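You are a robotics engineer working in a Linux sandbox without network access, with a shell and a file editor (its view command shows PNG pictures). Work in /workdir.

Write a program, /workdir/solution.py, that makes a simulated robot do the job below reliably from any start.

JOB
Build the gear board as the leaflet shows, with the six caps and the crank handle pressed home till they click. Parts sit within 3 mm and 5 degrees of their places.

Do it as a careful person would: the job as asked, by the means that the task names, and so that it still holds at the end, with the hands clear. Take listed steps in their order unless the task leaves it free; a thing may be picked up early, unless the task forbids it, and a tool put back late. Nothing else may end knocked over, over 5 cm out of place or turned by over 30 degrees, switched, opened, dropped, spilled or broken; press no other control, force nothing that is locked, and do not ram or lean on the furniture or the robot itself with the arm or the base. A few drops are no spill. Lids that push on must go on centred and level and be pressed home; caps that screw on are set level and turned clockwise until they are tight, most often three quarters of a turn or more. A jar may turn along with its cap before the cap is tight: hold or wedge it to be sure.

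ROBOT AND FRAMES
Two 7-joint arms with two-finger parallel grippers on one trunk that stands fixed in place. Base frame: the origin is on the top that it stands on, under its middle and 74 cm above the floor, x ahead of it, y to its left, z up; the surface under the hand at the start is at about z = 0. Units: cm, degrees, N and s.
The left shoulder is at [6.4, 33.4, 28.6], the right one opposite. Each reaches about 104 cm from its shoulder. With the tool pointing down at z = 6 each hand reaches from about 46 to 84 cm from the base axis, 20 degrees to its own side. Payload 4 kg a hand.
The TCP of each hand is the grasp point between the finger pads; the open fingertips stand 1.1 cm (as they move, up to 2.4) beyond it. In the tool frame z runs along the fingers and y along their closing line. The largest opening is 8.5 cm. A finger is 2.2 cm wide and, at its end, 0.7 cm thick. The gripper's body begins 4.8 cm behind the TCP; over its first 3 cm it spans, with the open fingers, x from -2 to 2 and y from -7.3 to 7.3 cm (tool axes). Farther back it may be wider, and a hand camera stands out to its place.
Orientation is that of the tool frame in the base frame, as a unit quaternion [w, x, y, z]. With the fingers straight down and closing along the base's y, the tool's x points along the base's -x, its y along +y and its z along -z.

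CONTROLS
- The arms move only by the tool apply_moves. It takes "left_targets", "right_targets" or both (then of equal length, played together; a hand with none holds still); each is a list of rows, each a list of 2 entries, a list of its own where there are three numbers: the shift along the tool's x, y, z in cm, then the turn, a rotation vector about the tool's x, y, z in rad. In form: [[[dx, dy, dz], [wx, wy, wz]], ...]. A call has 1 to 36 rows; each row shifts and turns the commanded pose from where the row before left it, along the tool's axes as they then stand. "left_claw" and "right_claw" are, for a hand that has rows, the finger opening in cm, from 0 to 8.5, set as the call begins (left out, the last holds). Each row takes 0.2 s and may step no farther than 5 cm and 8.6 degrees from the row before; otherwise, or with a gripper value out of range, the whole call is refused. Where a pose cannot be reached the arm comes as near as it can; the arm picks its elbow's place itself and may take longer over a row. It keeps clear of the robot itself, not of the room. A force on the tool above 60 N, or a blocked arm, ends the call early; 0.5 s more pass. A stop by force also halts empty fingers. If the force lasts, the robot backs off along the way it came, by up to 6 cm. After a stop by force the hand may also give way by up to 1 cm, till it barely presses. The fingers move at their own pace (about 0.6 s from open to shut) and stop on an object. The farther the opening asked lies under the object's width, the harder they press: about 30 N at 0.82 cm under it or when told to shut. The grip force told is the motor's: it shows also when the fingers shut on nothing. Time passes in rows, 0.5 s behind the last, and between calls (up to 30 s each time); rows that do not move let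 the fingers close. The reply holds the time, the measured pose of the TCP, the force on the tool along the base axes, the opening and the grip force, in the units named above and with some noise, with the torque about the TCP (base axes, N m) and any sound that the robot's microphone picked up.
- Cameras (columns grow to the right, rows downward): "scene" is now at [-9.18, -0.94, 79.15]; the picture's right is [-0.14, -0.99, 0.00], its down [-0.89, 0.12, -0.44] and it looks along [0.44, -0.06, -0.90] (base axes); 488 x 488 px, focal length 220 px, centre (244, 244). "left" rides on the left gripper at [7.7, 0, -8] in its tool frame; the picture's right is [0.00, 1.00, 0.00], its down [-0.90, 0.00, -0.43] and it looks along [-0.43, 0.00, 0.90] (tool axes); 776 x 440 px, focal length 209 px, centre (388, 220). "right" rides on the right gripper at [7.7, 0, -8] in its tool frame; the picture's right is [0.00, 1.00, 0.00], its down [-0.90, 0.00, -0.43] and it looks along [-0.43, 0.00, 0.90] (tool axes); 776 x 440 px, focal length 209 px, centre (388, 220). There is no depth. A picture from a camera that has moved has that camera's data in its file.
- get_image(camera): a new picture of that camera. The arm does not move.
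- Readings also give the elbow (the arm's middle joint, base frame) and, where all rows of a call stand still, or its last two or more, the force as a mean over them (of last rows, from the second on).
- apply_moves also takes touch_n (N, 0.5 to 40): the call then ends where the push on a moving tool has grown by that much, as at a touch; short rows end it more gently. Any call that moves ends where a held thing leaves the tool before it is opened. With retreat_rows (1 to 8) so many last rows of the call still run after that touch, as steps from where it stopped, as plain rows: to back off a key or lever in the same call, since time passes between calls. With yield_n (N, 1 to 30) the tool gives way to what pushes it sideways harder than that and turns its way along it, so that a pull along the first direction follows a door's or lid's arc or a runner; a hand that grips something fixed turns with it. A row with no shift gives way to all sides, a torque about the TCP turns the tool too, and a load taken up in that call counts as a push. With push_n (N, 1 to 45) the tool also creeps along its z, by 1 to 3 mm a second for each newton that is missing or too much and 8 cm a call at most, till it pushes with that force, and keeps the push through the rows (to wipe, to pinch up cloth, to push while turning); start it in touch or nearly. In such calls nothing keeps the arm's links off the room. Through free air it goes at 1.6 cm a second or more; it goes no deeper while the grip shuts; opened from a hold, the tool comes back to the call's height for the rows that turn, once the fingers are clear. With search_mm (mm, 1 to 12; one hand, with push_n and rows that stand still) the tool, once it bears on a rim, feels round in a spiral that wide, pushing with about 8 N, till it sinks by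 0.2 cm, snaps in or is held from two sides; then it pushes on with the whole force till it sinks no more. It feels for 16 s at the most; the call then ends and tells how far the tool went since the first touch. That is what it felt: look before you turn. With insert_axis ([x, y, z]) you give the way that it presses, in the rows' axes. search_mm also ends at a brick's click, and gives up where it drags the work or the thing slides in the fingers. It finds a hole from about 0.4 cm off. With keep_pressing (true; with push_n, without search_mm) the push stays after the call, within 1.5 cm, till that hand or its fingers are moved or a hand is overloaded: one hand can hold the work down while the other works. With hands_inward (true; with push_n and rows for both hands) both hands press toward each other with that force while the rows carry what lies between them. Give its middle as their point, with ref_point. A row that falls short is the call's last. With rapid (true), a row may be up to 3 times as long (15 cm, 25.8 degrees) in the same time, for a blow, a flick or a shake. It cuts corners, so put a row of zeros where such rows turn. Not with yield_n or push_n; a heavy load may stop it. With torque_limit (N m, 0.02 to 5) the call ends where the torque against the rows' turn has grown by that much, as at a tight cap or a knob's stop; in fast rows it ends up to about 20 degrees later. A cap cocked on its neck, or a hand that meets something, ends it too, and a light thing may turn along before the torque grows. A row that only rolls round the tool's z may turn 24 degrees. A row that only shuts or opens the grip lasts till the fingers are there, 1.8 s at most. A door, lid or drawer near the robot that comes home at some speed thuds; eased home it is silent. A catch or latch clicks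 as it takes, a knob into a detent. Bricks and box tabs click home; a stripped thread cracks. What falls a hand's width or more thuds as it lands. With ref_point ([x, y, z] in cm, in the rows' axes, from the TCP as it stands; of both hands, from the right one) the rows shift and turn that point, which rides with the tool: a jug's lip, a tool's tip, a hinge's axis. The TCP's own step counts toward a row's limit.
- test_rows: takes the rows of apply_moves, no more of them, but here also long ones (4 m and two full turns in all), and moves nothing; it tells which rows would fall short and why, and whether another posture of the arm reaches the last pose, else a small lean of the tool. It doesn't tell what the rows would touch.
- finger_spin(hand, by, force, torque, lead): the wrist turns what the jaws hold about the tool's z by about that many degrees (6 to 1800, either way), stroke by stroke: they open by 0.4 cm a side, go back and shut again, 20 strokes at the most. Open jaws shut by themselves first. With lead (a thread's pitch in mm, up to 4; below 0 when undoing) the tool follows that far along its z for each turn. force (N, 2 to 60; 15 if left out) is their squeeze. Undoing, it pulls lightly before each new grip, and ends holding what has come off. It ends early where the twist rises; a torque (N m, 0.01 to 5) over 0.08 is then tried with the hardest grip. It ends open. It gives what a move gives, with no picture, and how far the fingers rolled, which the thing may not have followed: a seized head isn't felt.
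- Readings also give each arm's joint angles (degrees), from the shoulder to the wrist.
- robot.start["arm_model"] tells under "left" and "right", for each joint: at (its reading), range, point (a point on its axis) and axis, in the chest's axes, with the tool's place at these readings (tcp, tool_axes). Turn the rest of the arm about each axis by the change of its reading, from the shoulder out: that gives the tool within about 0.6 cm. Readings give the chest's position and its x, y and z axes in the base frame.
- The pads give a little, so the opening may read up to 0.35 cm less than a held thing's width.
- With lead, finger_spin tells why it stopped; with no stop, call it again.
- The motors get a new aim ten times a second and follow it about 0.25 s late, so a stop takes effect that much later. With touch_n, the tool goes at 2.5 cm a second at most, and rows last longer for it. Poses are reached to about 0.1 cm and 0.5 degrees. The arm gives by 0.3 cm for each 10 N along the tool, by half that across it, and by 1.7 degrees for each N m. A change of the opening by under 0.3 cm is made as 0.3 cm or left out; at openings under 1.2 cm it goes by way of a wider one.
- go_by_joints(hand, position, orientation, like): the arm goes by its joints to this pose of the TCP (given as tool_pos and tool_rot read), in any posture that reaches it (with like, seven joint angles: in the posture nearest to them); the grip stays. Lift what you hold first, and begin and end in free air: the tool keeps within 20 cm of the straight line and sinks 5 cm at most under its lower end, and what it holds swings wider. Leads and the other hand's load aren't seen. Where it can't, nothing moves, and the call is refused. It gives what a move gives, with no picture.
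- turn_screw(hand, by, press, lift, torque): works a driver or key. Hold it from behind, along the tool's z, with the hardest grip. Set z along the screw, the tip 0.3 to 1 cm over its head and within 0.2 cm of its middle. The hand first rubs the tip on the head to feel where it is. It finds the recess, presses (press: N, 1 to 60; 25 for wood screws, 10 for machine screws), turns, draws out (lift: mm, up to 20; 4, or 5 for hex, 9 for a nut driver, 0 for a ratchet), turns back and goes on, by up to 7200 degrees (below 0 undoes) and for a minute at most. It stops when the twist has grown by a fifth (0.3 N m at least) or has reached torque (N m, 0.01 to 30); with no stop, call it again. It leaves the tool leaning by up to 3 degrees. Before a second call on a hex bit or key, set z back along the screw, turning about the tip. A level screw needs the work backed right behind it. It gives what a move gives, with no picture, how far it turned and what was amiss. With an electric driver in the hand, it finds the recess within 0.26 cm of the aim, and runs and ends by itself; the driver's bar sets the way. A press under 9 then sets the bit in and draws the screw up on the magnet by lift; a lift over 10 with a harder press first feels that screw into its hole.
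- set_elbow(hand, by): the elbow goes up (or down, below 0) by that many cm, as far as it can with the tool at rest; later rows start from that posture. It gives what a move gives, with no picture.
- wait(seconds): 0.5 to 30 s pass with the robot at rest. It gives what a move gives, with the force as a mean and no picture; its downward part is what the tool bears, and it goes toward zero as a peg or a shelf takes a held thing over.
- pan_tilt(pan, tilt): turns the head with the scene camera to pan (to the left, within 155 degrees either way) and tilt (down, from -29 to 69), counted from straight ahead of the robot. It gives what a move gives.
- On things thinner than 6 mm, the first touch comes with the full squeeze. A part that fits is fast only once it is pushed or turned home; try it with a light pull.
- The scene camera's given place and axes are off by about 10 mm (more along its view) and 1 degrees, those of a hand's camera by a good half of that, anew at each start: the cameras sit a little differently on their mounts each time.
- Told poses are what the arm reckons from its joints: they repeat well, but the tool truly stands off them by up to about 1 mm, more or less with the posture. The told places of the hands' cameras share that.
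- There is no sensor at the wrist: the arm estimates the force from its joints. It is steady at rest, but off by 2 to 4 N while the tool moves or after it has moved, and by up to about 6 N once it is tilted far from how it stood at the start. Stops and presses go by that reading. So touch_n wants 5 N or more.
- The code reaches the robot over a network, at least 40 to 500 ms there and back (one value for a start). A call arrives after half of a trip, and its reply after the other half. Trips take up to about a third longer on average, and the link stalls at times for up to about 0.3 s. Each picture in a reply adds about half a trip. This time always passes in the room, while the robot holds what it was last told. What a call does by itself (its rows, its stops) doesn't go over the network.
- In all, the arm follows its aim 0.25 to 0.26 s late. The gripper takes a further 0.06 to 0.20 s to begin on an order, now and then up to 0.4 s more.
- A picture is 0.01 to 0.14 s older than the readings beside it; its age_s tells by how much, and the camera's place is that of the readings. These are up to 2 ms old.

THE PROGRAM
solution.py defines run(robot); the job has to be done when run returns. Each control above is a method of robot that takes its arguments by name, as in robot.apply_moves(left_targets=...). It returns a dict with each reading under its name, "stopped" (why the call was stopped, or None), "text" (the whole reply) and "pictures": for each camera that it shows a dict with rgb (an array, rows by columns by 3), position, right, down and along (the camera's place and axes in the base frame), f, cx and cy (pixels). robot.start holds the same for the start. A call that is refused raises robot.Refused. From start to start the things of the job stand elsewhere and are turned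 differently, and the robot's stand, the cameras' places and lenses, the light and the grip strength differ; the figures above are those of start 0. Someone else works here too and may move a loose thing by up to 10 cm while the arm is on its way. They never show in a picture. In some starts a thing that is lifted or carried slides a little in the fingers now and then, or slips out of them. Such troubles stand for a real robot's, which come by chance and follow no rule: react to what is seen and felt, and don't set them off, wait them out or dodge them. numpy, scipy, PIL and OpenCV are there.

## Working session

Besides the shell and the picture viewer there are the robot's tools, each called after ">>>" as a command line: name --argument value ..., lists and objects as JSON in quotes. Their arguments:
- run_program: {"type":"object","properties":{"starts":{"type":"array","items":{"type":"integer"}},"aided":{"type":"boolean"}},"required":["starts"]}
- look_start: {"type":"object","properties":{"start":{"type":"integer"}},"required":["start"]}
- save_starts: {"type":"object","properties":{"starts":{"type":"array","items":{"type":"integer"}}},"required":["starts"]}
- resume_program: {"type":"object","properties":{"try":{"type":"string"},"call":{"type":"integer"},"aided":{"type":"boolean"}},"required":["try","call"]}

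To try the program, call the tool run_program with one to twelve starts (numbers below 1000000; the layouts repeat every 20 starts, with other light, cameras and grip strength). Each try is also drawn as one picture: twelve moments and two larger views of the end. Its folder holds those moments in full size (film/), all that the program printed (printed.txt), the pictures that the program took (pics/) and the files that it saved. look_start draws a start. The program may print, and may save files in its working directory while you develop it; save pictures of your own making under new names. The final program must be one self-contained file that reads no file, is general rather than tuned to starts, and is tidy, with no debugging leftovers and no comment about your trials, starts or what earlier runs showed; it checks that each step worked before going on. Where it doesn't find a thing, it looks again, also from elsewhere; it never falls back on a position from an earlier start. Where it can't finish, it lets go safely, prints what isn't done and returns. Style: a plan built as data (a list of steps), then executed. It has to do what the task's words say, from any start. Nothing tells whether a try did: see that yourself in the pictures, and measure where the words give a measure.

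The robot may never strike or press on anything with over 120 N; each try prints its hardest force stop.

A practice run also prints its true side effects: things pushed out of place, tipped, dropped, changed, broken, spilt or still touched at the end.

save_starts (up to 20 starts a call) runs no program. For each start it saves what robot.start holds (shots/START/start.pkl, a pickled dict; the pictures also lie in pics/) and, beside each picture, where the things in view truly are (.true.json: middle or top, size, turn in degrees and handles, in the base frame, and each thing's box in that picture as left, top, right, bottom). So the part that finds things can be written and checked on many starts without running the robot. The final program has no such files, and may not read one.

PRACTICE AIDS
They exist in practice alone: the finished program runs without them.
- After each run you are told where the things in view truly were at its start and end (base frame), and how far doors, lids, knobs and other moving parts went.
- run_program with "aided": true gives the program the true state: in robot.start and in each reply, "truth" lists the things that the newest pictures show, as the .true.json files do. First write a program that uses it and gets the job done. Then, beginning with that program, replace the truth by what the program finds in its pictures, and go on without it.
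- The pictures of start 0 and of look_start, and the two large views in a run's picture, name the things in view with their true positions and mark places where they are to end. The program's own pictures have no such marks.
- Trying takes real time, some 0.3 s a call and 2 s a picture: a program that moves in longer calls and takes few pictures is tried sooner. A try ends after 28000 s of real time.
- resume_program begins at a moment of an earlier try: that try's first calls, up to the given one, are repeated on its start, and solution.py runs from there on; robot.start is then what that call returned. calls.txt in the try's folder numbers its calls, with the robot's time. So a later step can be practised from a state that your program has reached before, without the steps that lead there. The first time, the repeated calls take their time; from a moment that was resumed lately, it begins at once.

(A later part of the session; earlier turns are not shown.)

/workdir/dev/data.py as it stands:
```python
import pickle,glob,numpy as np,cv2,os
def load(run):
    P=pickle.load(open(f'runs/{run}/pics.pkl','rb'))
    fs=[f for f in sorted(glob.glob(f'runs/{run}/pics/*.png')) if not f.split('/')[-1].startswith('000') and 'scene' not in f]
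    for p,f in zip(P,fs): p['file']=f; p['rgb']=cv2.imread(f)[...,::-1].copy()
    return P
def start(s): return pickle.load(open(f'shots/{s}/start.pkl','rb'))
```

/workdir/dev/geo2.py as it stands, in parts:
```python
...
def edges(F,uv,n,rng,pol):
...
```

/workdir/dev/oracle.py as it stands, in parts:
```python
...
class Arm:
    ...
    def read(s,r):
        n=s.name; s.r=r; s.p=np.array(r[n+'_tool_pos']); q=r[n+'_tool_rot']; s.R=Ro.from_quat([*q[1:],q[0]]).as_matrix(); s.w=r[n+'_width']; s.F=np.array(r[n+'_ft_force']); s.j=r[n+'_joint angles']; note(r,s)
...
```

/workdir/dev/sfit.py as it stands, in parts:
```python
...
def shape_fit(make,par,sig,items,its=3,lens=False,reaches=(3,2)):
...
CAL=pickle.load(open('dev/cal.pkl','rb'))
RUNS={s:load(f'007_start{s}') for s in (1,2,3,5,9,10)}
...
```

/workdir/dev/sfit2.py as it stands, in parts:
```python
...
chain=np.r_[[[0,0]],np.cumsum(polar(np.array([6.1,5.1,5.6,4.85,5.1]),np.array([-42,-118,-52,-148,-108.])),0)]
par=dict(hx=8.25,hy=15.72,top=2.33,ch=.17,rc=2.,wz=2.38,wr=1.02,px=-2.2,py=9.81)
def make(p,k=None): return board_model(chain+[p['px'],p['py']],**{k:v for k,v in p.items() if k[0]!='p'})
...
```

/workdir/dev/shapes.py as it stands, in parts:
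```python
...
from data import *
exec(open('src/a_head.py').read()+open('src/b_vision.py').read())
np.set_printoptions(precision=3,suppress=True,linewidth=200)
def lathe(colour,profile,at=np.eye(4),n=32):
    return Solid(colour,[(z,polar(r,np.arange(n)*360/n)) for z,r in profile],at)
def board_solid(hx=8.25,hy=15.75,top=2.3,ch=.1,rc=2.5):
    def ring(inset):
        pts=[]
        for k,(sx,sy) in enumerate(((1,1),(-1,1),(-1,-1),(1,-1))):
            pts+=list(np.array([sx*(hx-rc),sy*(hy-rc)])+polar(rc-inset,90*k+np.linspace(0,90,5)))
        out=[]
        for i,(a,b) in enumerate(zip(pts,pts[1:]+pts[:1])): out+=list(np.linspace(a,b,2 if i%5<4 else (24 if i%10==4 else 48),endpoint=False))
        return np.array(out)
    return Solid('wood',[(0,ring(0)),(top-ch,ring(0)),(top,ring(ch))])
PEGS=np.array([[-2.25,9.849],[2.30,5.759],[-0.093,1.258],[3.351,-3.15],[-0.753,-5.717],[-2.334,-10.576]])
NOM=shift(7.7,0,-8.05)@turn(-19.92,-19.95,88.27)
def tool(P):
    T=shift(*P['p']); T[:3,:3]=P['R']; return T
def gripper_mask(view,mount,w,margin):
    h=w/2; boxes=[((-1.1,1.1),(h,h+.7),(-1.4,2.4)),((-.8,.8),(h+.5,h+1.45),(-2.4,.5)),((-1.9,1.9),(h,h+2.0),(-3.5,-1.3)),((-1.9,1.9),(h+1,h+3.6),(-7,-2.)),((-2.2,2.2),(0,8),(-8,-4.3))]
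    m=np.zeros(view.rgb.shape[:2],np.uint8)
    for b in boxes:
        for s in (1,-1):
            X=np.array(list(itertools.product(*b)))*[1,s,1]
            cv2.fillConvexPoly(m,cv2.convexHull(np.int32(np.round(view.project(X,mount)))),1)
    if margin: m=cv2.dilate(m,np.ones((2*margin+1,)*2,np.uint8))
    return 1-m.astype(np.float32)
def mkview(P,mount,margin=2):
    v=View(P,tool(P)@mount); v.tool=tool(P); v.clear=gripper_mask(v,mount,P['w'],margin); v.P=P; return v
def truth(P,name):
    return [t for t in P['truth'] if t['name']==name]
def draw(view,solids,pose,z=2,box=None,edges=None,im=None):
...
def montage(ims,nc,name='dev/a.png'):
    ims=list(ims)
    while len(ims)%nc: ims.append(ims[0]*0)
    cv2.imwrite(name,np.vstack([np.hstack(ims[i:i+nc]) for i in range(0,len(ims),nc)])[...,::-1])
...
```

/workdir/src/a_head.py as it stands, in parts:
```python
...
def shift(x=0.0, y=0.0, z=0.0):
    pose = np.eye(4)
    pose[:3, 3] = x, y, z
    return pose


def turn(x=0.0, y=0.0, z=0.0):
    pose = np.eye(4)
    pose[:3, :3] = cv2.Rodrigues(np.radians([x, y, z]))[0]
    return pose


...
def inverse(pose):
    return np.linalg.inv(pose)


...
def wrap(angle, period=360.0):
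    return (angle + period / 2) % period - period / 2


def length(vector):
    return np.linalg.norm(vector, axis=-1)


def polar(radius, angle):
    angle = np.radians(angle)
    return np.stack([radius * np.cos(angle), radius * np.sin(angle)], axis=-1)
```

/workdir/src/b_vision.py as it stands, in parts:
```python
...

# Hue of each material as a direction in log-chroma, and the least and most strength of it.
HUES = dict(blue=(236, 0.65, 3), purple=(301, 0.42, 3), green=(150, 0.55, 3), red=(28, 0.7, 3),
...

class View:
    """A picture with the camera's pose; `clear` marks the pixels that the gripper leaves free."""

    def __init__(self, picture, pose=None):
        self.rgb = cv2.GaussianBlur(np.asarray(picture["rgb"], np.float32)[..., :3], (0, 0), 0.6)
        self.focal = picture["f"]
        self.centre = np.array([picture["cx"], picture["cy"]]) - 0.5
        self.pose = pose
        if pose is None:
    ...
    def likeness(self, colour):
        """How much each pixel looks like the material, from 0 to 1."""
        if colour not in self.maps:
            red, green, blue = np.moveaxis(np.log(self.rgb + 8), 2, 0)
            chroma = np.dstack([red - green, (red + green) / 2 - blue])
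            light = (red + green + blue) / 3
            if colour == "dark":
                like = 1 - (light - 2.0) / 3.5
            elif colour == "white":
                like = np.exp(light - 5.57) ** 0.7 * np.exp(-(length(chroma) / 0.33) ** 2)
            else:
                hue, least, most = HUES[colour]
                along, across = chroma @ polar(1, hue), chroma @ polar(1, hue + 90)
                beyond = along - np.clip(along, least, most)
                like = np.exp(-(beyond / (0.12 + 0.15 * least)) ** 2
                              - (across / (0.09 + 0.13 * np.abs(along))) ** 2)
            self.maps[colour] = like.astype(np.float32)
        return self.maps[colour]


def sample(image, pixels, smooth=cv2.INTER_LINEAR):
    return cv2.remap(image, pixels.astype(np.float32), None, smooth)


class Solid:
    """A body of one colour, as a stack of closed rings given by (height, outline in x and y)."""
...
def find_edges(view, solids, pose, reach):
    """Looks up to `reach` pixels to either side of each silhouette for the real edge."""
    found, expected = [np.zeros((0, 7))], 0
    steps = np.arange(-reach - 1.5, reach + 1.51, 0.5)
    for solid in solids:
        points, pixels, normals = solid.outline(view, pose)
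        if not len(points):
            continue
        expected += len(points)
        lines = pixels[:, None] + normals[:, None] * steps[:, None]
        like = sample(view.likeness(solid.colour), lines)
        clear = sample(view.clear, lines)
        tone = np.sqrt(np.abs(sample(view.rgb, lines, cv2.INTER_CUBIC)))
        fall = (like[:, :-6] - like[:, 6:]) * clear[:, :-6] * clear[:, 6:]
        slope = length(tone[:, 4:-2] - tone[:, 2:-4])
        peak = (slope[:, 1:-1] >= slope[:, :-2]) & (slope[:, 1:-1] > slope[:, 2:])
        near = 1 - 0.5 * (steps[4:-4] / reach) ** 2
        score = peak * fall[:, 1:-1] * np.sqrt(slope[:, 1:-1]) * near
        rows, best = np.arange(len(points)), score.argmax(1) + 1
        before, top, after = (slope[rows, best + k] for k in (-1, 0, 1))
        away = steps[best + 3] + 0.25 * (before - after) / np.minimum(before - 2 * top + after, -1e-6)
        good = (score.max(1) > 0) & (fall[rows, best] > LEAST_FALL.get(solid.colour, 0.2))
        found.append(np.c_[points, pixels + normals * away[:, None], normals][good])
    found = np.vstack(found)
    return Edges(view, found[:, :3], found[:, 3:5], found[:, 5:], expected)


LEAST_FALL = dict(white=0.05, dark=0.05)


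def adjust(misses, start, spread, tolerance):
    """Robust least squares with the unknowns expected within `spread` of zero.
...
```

```bash
cd /workdir && cat > dev/sfit3.py <<'E'
from sfit import *
TEETH=dict(blue=16,yellow=8,green=12,red=10,purple=9,orange=11)
def gear_model(p,key):
    col,bore=key; N=TEETH[col]; R=N/4
    def ring(sh):
        rad=np.array([p['root'],(p['root']+p['mid'])/2,p['mid'],(p['mid']+p['tip'])/2,p['tip']])+R-sh*p['sr']*np.linspace(0,1,5)
        hw=np.array([p['w0'],p['w1'],p['w2'],p['w3'],p['w4']])*(1-sh*p['sw'])
        a=np.degrees(np.arcsin(hw/rad)); ang=np.r_[-a,a[::-1],180/N]; rad=np.r_[rad,rad[::-1],rad[0]]
        return np.tile(rad,N),(ang+360/N*np.arange(N)[:,None]).ravel()
    full,thin=polar(*ring(0)),polar(*ring(1)); ang=np.arange(11*N)*360/(11*N)+ring(0)[1][0]
    hub=lambda r:polar(r,ang)
    secs=[(0,thin),(p['b0'],full),(p['h']-p['b1'],full),(p['h'],thin),(p['h']+.001,hub(p['hub'])),(2.45,hub(p['hub'])),(2.6,hub(p['hub']-p['hc']))]
    m=[Solid(col,secs)]
    if bore: m.append(lathe('dark',[(2.599,p['bore']),(2.6,p['bore'])],n=24))
    if col=='blue' and bore: m.append(lathe('dark',[(p['hz']-.001,p['hr']),(p['hz'],p['hr'])],shift(p['hx']),n=16))
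    return m
def tpose(t,h): return shift(*t['centre'])@turn(z=t['yaw'])@shift(z=-h/2)
def gear_items(maxd=19):
    items=[]
    for s,D in RUNS.items():
        for P in D:
            v=None
            for col in TEETH:
                for t in truth(P,col+' gear'):
                    T=tool(P)@CAL[s,P['hand']][0]; d=t['centre']-T[:3,3]
                    if t['tilt']<1 and length(d)<maxd and d@T[:3,2]>.75*length(d) and P['tag'].split()[-1]=='gear' and P['tag'].split()[1]==col:
                        v=v or mkview(P,CAL[s,P['hand']][0])
                        items.append(dict(view=v,pose=shift(z=.08)@tpose(t,2.6),spread=[.3,.3,.1,.5,.5,3],key=(col,not P['tag'].startswith('placed')),s=s))
    return items
GP=dict(root=-.6,mid=0.,tip=.45,w0=.27,w1=.27,w2=.22,w3=.15,w4=.06,sr=.1,sw=.5,b0=.15,b1=.15,h=.95,hub=1.25,hc=.1,bore=.55,hr=.43,hx=2.6,hz=.95)
if __name__=='__main__':
    items=gear_items(); print(len(items))
    par=dict(GP); sig={k:.05 for k in par if k not in('mid',)}
    par=shape_fit(gear_model,par,sig,items,its=4,reaches=(5,3,2))
    pickle.dump(par,open('dev/gp.pkl','wb'))
    for I in items[::3]:
        f=I['fit']; d=inverse(I['pose'])@f.pose; print(I['s'],I['view'].P['tag'],round(f.match,2),f.support,f.pose[:3,3]-I['pose'][:3,3],Rotation.from_matrix(d[:3,:3]).as_rotvec(degrees=True),f.doubt)
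    montage([draw(I['view'],gear_model(par,I['key']),I['fit'].pose,4,480,I['fit'].edges[0]) for I in items[:40:3][:12]],4)
E
python3 dev/sfit3.py
```

```text
84
med 0.503 match 0.653 []
med 0.343 match 0.765 []
med 0.263 match 0.806 []
med 0.229 match 0.818 []
{'root': '-0.569±0.005', 'tip': '0.417±0.004', 'w0': '0.314±0.009', 'w1': '0.360±0.005', 'w2': '0.302±0.005', 'w3': '0.207±0.006', 'w4': '0.100±0.005', 'sr': '0.089±0.012', 'sw': '0.456±0.036', 'b0': '0.169±0.009', 'b1': '0.183±0.012', 'h': '0.990±0.012', 'hub': '1.206±0.004', 'hc': '0.132±0.007', 'bore': '0.514±0.002', 'hr': '0.407±0.006', 'hx': '2.604±0.011', 'hz': '0.900±0.022'}
1 grip blue gear 0.95 172 [-0.052 -0.081  0.067] [0.091 0.019 0.251] [0.013 0.011 0.024 0.28  0.275 0.129]
1 grip yellow gear 0.93 84 [-0.047  0.012  0.033] [ 0.048 -0.101  0.719] [0.029 0.029 0.049 0.442 0.443 0.673]
1 grip green gear 0.9 131 [ 0.011 -0.012  0.105] [ 0.043 -0.17  -0.223] [0.019 0.01  0.029 0.316 0.32  0.183]
1 grip red gear 0.94 116 [-0.07   0.06   0.061] [-0.177  0.002  0.113] [0.017 0.022 0.035 0.362 0.358 0.273]
1 grip purple gear 0.89 91 [ 0.021 -0.036  0.128] [-0.021  0.058 -0.534] [0.014 0.02  0.044 0.363 0.365 0.336]
2 grip blue gear 0.84 153 [-0.02  -0.012 -0.072] [ 0.069 -0.052 -0.27 ] [0.016 0.01  0.029 0.306 0.296 0.15 ]
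2 hover yellow gear 0.89 78 [-0.055  0.073 -0.009] [ 0.062 -0.022 -0.259] [0.023 0.041 0.052 0.446 0.446 0.707]
2 placed green gear 0.53 78 [ 0.03   0.071 -0.228] [-0.119  0.096 -0.058] [0.019 0.031 0.072 0.476 0.471 0.268]
2 grip purple gear 0.84 95 [-0.034 -0.153 -0.039] [ 0.053  0.305 -0.596] [0.03  0.014 0.039 0.38  0.408 0.405]
2 grip orange gear 0.91 120 [-0.023 -0.113 -0.115] [ 0.195  0.082 -0.022] [0.021 0.017 0.04  0.372 0.369 0.266]
3 hover blue gear 0.91 172 [ 0.017  0.021 -0.032] [-0.286  0.098  0.126] [0.012 0.012 0.022 0.262 0.27  0.14 ]
3 hover yellow gear 0.96 86 [0.029 0.087 0.069] [ 0.17  -0.064  0.029] [0.031 0.03  0.044 0.447 0.446 0.698]
3 hover green gear 0.56 76 [ 0.037  0.085 -0.108] [ 0.141 -0.376  0.142] [0.029 0.016 0.048 0.357 0.363 0.249]
3 hover red gear 0.91 115 [ 0.009  0.025 -0.004] [0.014 0.056 0.063] [0.016 0.027 0.035 0.378 0.376 0.325]
3 hover purple gear 0.56 45 [-0.031 -0.13   0.004] [-0.088 -0.11   0.34 ] [0.016 0.017 0.07  0.47  0.485 0.333]
5 hover yellow gear 0.93 85 [ 0.061 -0.051 -0.102] [-0.1   -0.069 -0.101] [0.028 0.036 0.05  0.446 0.439 0.665]
5 grip red gear 0.94 116 [-0.054  0.022  0.007] [-0.098  0.046  0.091] [0.019 0.024 0.036 0.369 0.363 0.285]
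5 hover purple gear 0.46 36 [ 0.123  0.142 -0.085] [ 0.03  -0.189 -0.57 ] [0.025 0.024 0.077 0.451 0.438 0.436]
9 grip blue gear 0.93 177 [-0.047 -0.105 -0.012] [-0.069  0.228  0.615] [0.014 0.008 0.021 0.257 0.26  0.13 ]
9 grip yellow gear 0.7 68 [-0.02  -0.047 -0.056] [-0.035  0.079  0.316] [0.027 0.033 0.046 0.43  0.438 0.605]
9 grip green gear 0.46 69 [-0.047 -0.004 -0.027] [-0.228  0.249  0.026] [0.022 0.034 0.051 0.456 0.407 0.384]
9 grip red gear 0.87 97 [-0.092 -0.022  0.015] [-0.003 -0.189  0.354] [0.021 0.013 0.042 0.362 0.355 0.283]
9 grip purple gear 0.44 49 [-0.038 -0.04  -0.022] [ 0.094  0.262 -0.764] [0.04  0.027 0.06  0.441 0.464 0.65 ]
9 grip orange gear 0.71 100 [-0.021 -0.116 -0.02 ] [-0.087 -0.032 -0.097] [0.021 0.017 0.037 0.355 0.366 0.264]
10 grip blue gear 0.97 186 [-0.031  0.015  0.002] [ 0.055 -0.079 -0.482] [0.013 0.011 0.02  0.241 0.243 0.127]
10 grip yellow gear 0.88 81 [-0.093  0.029  0.02 ] [ 0.01  -0.138 -0.341] [0.031 0.03  0.042 0.44  0.443 0.667]
10 grip green gear 0.81 117 [-0.047 -0.043 -0.064] [0.143 0.28  0.527] [0.023 0.012 0.037 0.339 0.347 0.212]
10 hover red gear 0.92 120 [ 0.049 -0.033 -0.049] [-0.016 -0.239  0.054] [0.017 0.025 0.031 0.384 0.375 0.318]
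```

View /workdir/dev/a.png

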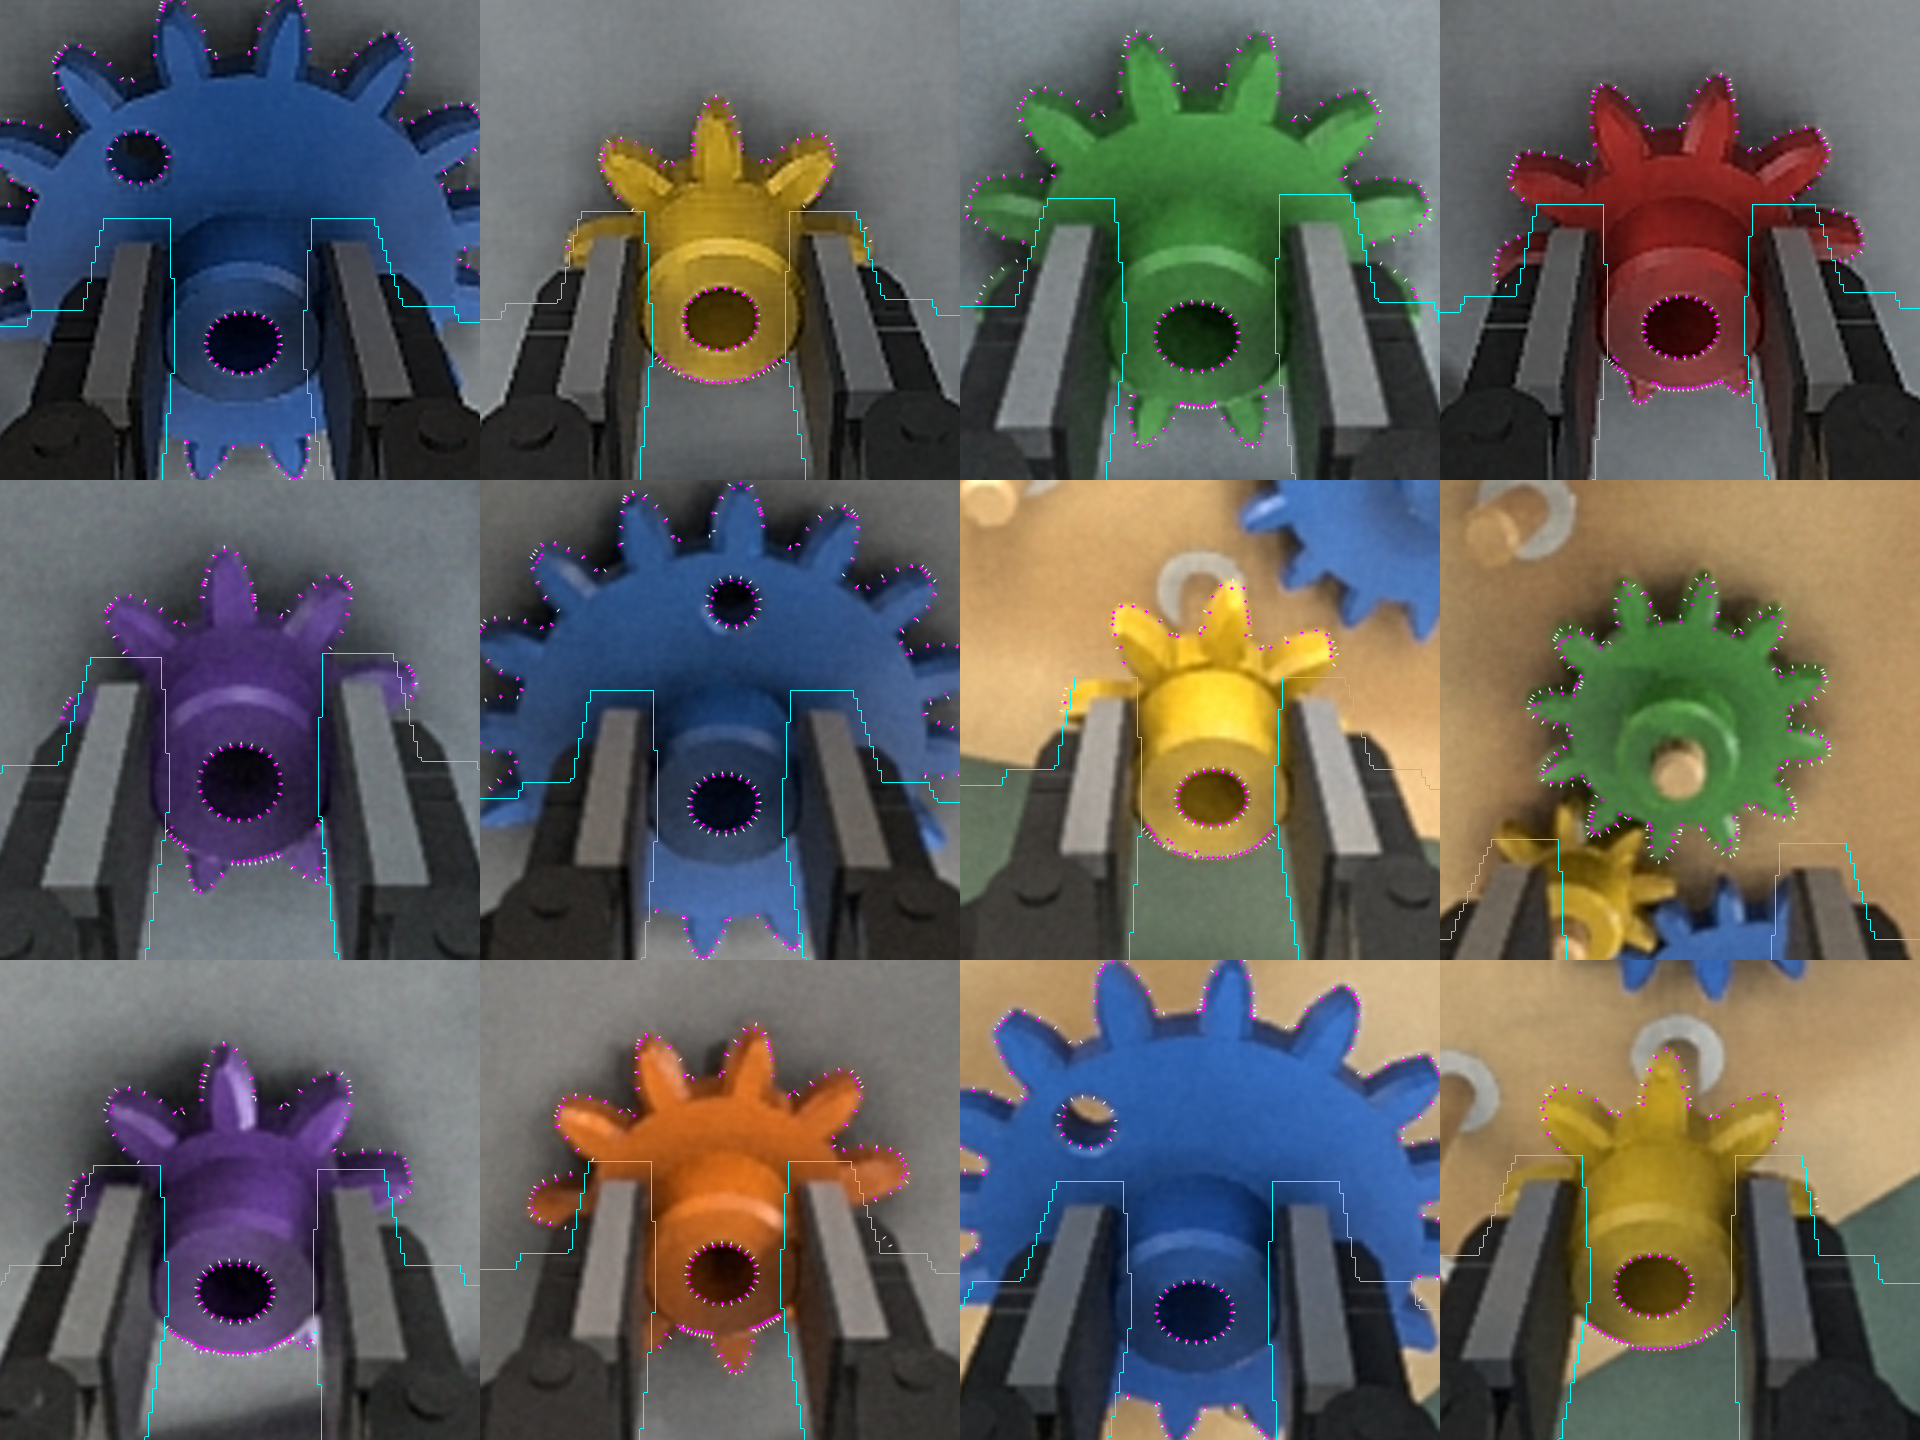

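```bash
cd /workdir && cat > dev/sfit4.py <<'E'
from sfit3 import *
import io,contextlib
items=gear_items(); base=pickle.load(open('dev/gp.pkl','rb'))
def make(p,key):
    q=dict(p)
    for k in ('w0','w1','w2','w3'): q[k]=p[k]+p['dw']
    q['w4']=p['w4']+.4*p['dw']
    return gear_model(q,key)
for s in RUNS:
    row=[]
    for col in TEETH:
        its=[I for I in items if I['s']==s and I['key'][0]==col]
        if not its: continue
        with contextlib.redirect_stdout(io.StringIO()): p=shape_fit(make,{**base,'dw':0},dict(dw=.1,bore=.05,tip=.05),its,3,reaches=(5,3,2))
        row.append(f"{col} dw {p['dw']:+.3f} b {p['bore']:.2f} t {p['tip']:.2f} m {np.mean([I['fit'].match for I in its]):.2f}")
    print(s,' | '.join(row))
E
python3 dev/sfit4.py
```

```text
1 blue dw +0.007 b 0.52 t 0.43 m 0.91 | yellow dw +0.013 b 0.53 t 0.42 m 0.91 | green dw -0.007 b 0.52 t 0.38 m 0.69 | red dw +0.010 b 0.53 t 0.43 m 0.92 | purple dw +0.012 b 0.53 t 0.45 m 0.89
2 blue dw -0.005 b 0.51 t 0.41 m 0.86 | yellow dw +0.020 b 0.50 t 0.41 m 0.88 | green dw -0.012 b 0.50 t 0.38 m 0.63 | red dw +0.008 b 0.50 t 0.39 m 0.79 | purple dw -0.007 b 0.49 t 0.40 m 0.75 | orange dw +0.006 b 0.51 t 0.42 m 0.93
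3 blue dw -0.002 b 0.51 t 0.43 m 0.94 | yellow dw +0.014 b 0.52 t 0.44 m 0.92 | green dw -0.003 b 0.53 t 0.41 m 0.71 | red dw +0.004 b 0.52 t 0.43 m 0.94 | purple dw +0.016 b 0.52 t 0.42 m 0.79
5 blue dw +0.004 b 0.47 t 0.42 m 0.91 | yellow dw -0.002 b 0.50 t 0.41 m 0.93 | green dw +0.011 b 0.52 t 0.42 m 0.59 | red dw -0.004 b 0.51 t 0.42 m 0.91 | purple dw +0.003 b 0.52 t 0.41 m 0.65 | orange dw +0.008 b 0.51 t 0.42 m 0.96
9 blue dw +0.002 b 0.51 t 0.41 m 0.96 | yellow dw +0.008 b 0.52 t 0.40 m 0.80 | green dw +0.008 b 0.50 t 0.42 m 0.63 | red dw +0.003 b 0.53 t 0.42 m 0.88 | purple dw +0.012 b 0.50 t 0.43 m 0.65 | orange dw +0.013 b 0.52 t 0.43 m 0.79
10 blue dw -0.001 b 0.51 t 0.41 m 0.95 | yellow dw +0.002 b 0.52 t 0.43 m 0.77 | green dw -0.002 b 0.51 t 0.41 m 0.75 | red dw +0.006 b 0.52 t 0.43 m 0.89 | purple dw +0.002 b 0.51 t 0.40 m 0.75
```

```bash
cd /workdir && cat > dev/sfit5.py <<'E'
from sfit3 import *
items=gear_items(); par=pickle.load(open('dev/gp.pkl','rb'))
for I in items: I['m']=gear_model(par,I['key']); I['fit']=fit([I['view']],I['m'],I['pose'],I['spread'],(5,3,2))
items.sort(key=lambda I:I['fit'].match); ims=[]
for I in items[:12]:
    f=I['fit']; P=I['view'].P; print(I['s'],P['tag'],round(f.match,2),len(f.edges[0].points),f.edges[0].expected,P['age_s'],f.pose[:3,3]-I['pose'][:3,3])
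    ims.append(draw(I['view'],I['m'],f.pose,4,480,f.edges[0]))
montage(ims,4)
E
python3 dev/sfit5.py
```

```text
5 hover green gear 0.26 47 144 0.026 [ 0.016  0.066 -0.08 ]
9 grip green gear 0.43 72 148 0.018 [-0.046 -0.    -0.022]
9 grip purple gear 0.44 63 114 0.045 [-0.035 -0.011 -0.049]
5 hover purple gear 0.51 54 77 0.038 [ 0.127  0.15  -0.104]
2 hover green gear 0.51 100 152 0.038 [ 0.129  0.138 -0.183]
2 placed green gear 0.51 115 144 0.035 [ 0.03   0.073 -0.235]
1 hover green gear 0.55 93 143 0.092 [ 0.083  0.22  -0.189]
3 hover green gear 0.57 92 136 0.044 [ 0.03   0.016 -0.018]
9 hover purple gear 0.58 79 116 0.035 [-0.094 -0.084 -0.036]
9 hover green gear 0.59 91 147 0.018 [-0.106 -0.04  -0.024]
3 hover purple gear 0.6 51 77 0.034 [-0.028 -0.127 -0.007]
10 placed yellow gear 0.63 103 123 0.034 [ 0.007  0.018 -0.01 ]
```

View /workdir/dev/a.png

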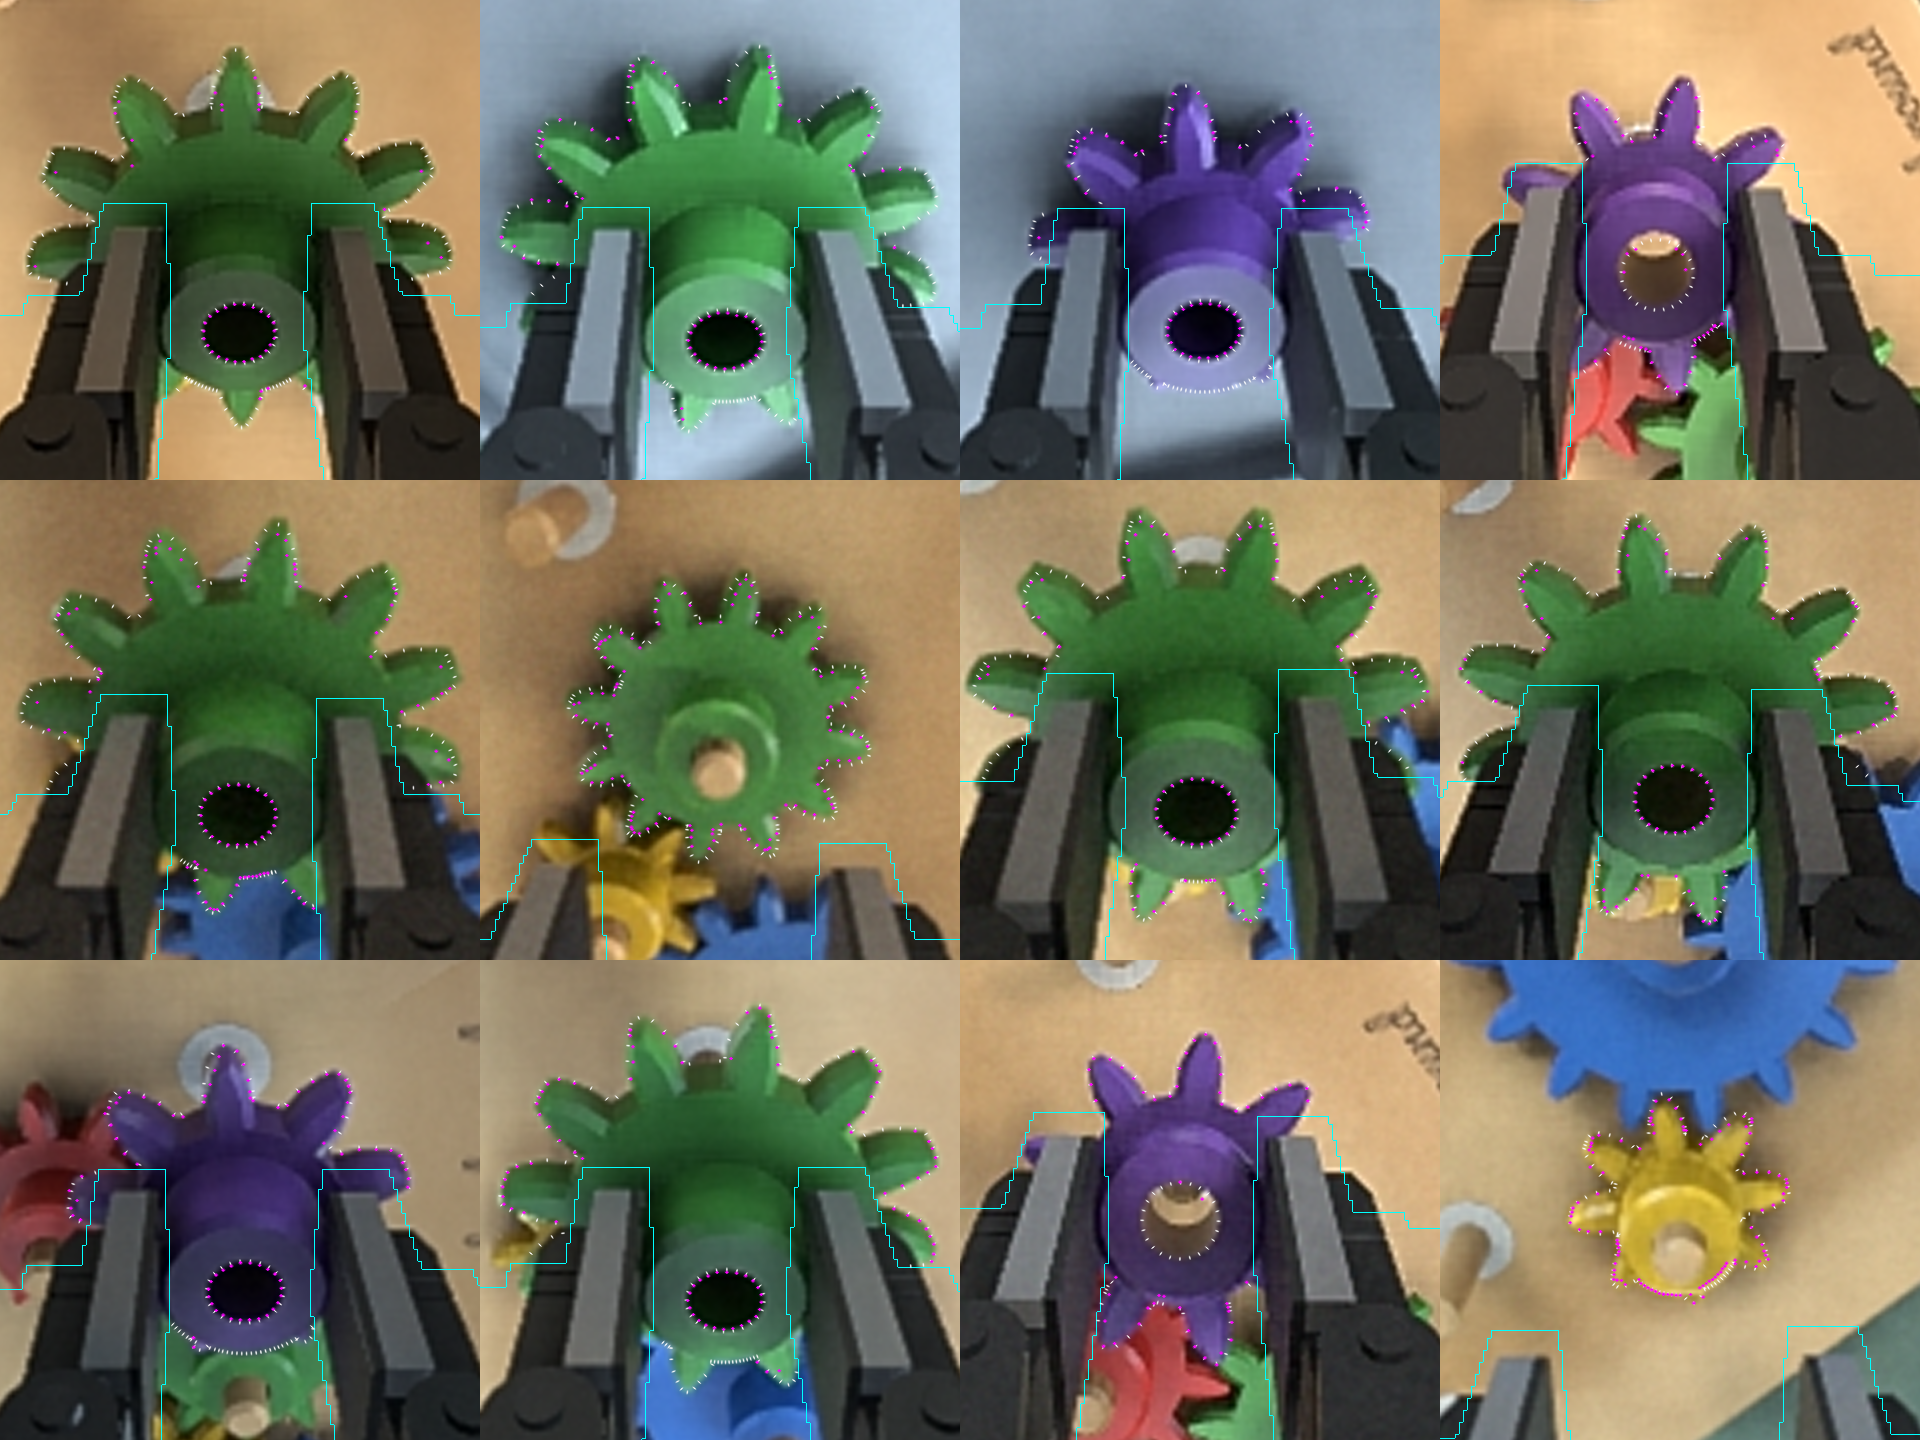

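```bash
cd /workdir && python3 - <<'E'
s=open('src/b_vision.py').read()
a=s.index('# Hue of each'); b=s.index('class View')
s=s[:a]+'''# Each material as a sector in log-chroma: its range of hue and its range of strength.
SECTORS = dict(blue=((225, 255), (0.6, 9)), purple=((280, 350), (0.4, 9)),
               green=((112, 165), (0.5, 9)), red=((15, 40), (0.65, 9)),
               orange=((52, 64), (0.95, 9)), yellow=((77, 90), (0.9, 9)),
               wood=((60, 85), (0.33, 0.65)))


'''+s[b:]
a=s.index('            light = '); b=s.index('            self.maps[colour] = like')
s=s[:a]+'''            if colour == "white":
                light = (red + green + blue) / 3 - np.log(263)
                like = np.exp(0.7 * light - (length(chroma) / 0.33) ** 2)
            else:
                hues, strengths = SECTORS[colour]
                middle = np.mean(hues)
                hue = middle + wrap(np.degrees(np.arctan2(chroma[..., 1], chroma[..., 0])) - middle)
                way = polar(1, np.clip(hue, *hues))
                nearest = way * np.clip((chroma * way).sum(-1, keepdims=True), *strengths)
                like = np.exp(-(length(chroma - nearest) / 0.25) ** 1.5)
'''+s[b:]
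a=s.index('        like = sample(view.like'); b=s.index('        slope = ')
s=s[:a]+'''        clear = sample(view.clear, lines)
        fall = clear[:, :-6] * clear[:, 6:]
        if solid.colour != "hole":
            like = sample(view.likeness(solid.colour), lines)
            fall *= like[:, :-6] - like[:, 6:]
        tone = np.sqrt(np.abs(sample(view.rgb, lines, cv2.INTER_CUBIC)))
'''+s[b:]
s=s.replace("score = peak * fall[:, 1:-1] * np.sqrt(slope[:, 1:-1]) * near","score = peak * fall[:, 1:-1] * slope[:, 1:-1] * near")
s=s.replace("good = (score.max(1) > 0) & (fall[rows, best] > LEAST_FALL.get(solid.colour, 0.2))","good = (score.max(1) > 0) & (top > 0.3) & (fall[rows, best] > (0.05 if solid.colour == \"white\" else 0.12))")
s=s.replace('LEAST_FALL = dict(white=0.05, dark=0.05)\n\n\n','')
open('src/b_vision.py','w').write(s)
s=open('dev/sfit3.py').read().replace("'dark'","'hole'").replace("par=dict(GP);","par=pickle.load(open('dev/gp.pkl','rb'));").replace('items[::3]:','items[::9]:'); open('dev/sfit3.py','w').write(s)
s=open('dev/shapes.py').read()
s=s.replace("boxes=[((-1.1,1.1),(h,h+.7),(-1.4,2.4)),((-.8,.8),(h+.5,h+1.45),(-2.4,.5)),((-1.9,1.9),(h,h+2.0),(-3.5,-1.3)),((-1.9,1.9),(h+1,h+3.6),(-7,-2.)),((-2.2,2.2),(0,8),(-8,-4.3))]","boxes=[((-1.1,1.1),(h+.05,h+.7),(-1.4,2.3)),((-.7,.7),(h+.5,h+1.6),(-2.4,.6)),((-1.4,1.4),(h,h+2.0),(-5,-1.3)),((-1.4,1.4),(h+1,h+3.4),(-7,-2.)),((-2.,2.),(0,8),(-8,-4.8))]")
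s=s.replace("def board_solid(hx=8.25,hy=15.75,top=2.3,ch=.1,rc=2.5)","def board_solid(hx=8.245,hy=15.742,top=2.35,ch=.23,rc=2.)").replace("wr=1.0,","wr=1.02,")
s=s.replace("PEGS=np.array([[-2.25,9.849],[2.30,5.759],[-0.093,1.258],[3.351,-3.15],[-0.753,-5.717],[-2.334,-10.576]])","PEGS=np.array([[-2.197,9.797],[2.336,5.716],[-0.058,1.213],[3.39,-3.2],[-0.723,-5.77],[-2.299,-10.621]])")
open('dev/shapes.py','w').write(s)
E
python3 dev/sfit3.py; python3 dev/sfit5.py
```

```text
84
med 0.205 match 0.908 []
med 0.2 match 0.909 []
med 0.2 match 0.912 []
med 0.202 match 0.912 []
{'root': '-0.564±0.005', 'tip': '0.426±0.004', 'w0': '0.333±0.008', 'w1': '0.370±0.005', 'w2': '0.315±0.005', 'w3': '0.219±0.005', 'w4': '0.104±0.004', 'sr': '0.081±0.009', 'sw': '0.477±0.032', 'b0': '0.182±0.008', 'b1': '0.194±0.011', 'h': '0.993±0.011', 'hub': '1.210±0.004', 'hc': '0.131±0.006', 'bore': '0.515±0.002', 'hr': '0.411±0.006', 'hx': '2.609±0.011', 'hz': '0.889±0.021'}
1 grip blue gear 0.96 185 [-0.039 -0.063  0.033] [ 0.066 -0.042  0.243] [0.013 0.01  0.023 0.265 0.268 0.127]
1 grip red gear 0.96 118 [-0.051  0.044  0.031] [-0.137  0.033  0.142] [0.016 0.022 0.035 0.361 0.359 0.275]
2 hover yellow gear 0.84 81 [-0.032  0.078 -0.031] [ 0.124 -0.014 -0.192] [0.021 0.039 0.05  0.445 0.437 0.668]
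2 grip orange gear 0.93 124 [-0.013 -0.1   -0.141] [ 0.185  0.167 -0.105] [0.021 0.017 0.04  0.368 0.368 0.253]
3 hover green gear 0.98 136 [ 0.035  0.003 -0.005] [-0.148 -0.38  -0.097] [0.017 0.01  0.032 0.325 0.33  0.175]
5 hover yellow gear 0.93 89 [ 0.079 -0.063 -0.126] [-0.072 -0.125  0.038] [0.027 0.034 0.049 0.44  0.433 0.616]
9 grip blue gear 0.96 181 [-0.049 -0.085 -0.046] [-0.039  0.212  0.639] [0.013 0.008 0.021 0.255 0.26  0.127]
9 grip red gear 0.89 103 [-0.087 -0.013 -0.019] [ 0.075 -0.02   0.298] [0.02  0.013 0.041 0.358 0.35  0.267]
10 grip blue gear 0.97 184 [-0.022  0.035 -0.029] [ 0.023 -0.127 -0.496] [0.013 0.011 0.02  0.243 0.244 0.128]
10 hover red gear 0.94 128 [ 0.068 -0.05  -0.077] [-0.007 -0.297  0.138] [0.016 0.024 0.03  0.38  0.372 0.31 ]
10 placed yellow gear 0.69 111 122 0.034 [ 0.009  0.019 -0.017]
5 grip purple gear 0.78 80 83 0.024 [ 0.034 -0.117 -0.017]
2 hover purple gear 0.81 111 113 0.043 [ 0.041 -0.087 -0.011]
2 hover red gear 0.82 104 109 0.023 [ 0.042  0.059 -0.116]
9 placed orange gear 0.82 120 133 0.037 [-0.058  0.019  0.015]
2 hover yellow gear 0.83 93 96 0.051 [-0.027  0.083 -0.041]
9 placed yellow gear 0.83 111 121 0.023 [-0.033 -0.033 -0.013]
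5 hover purple gear 0.84 83 85 0.038 [0.079 0.023 0.109]
9 placed green gear 0.84 136 148 0.044 [-0.061 -0.023  0.021]
2 placed green gear 0.85 137 145 0.035 [ 0.08  -0.108 -0.011]
2 grip red gear 0.85 102 107 0.048 [-0.091 -0.015 -0.06 ]
9 grip yellow gear 0.85 90 101 0.034 [-0.015 -0.036 -0.067]
```

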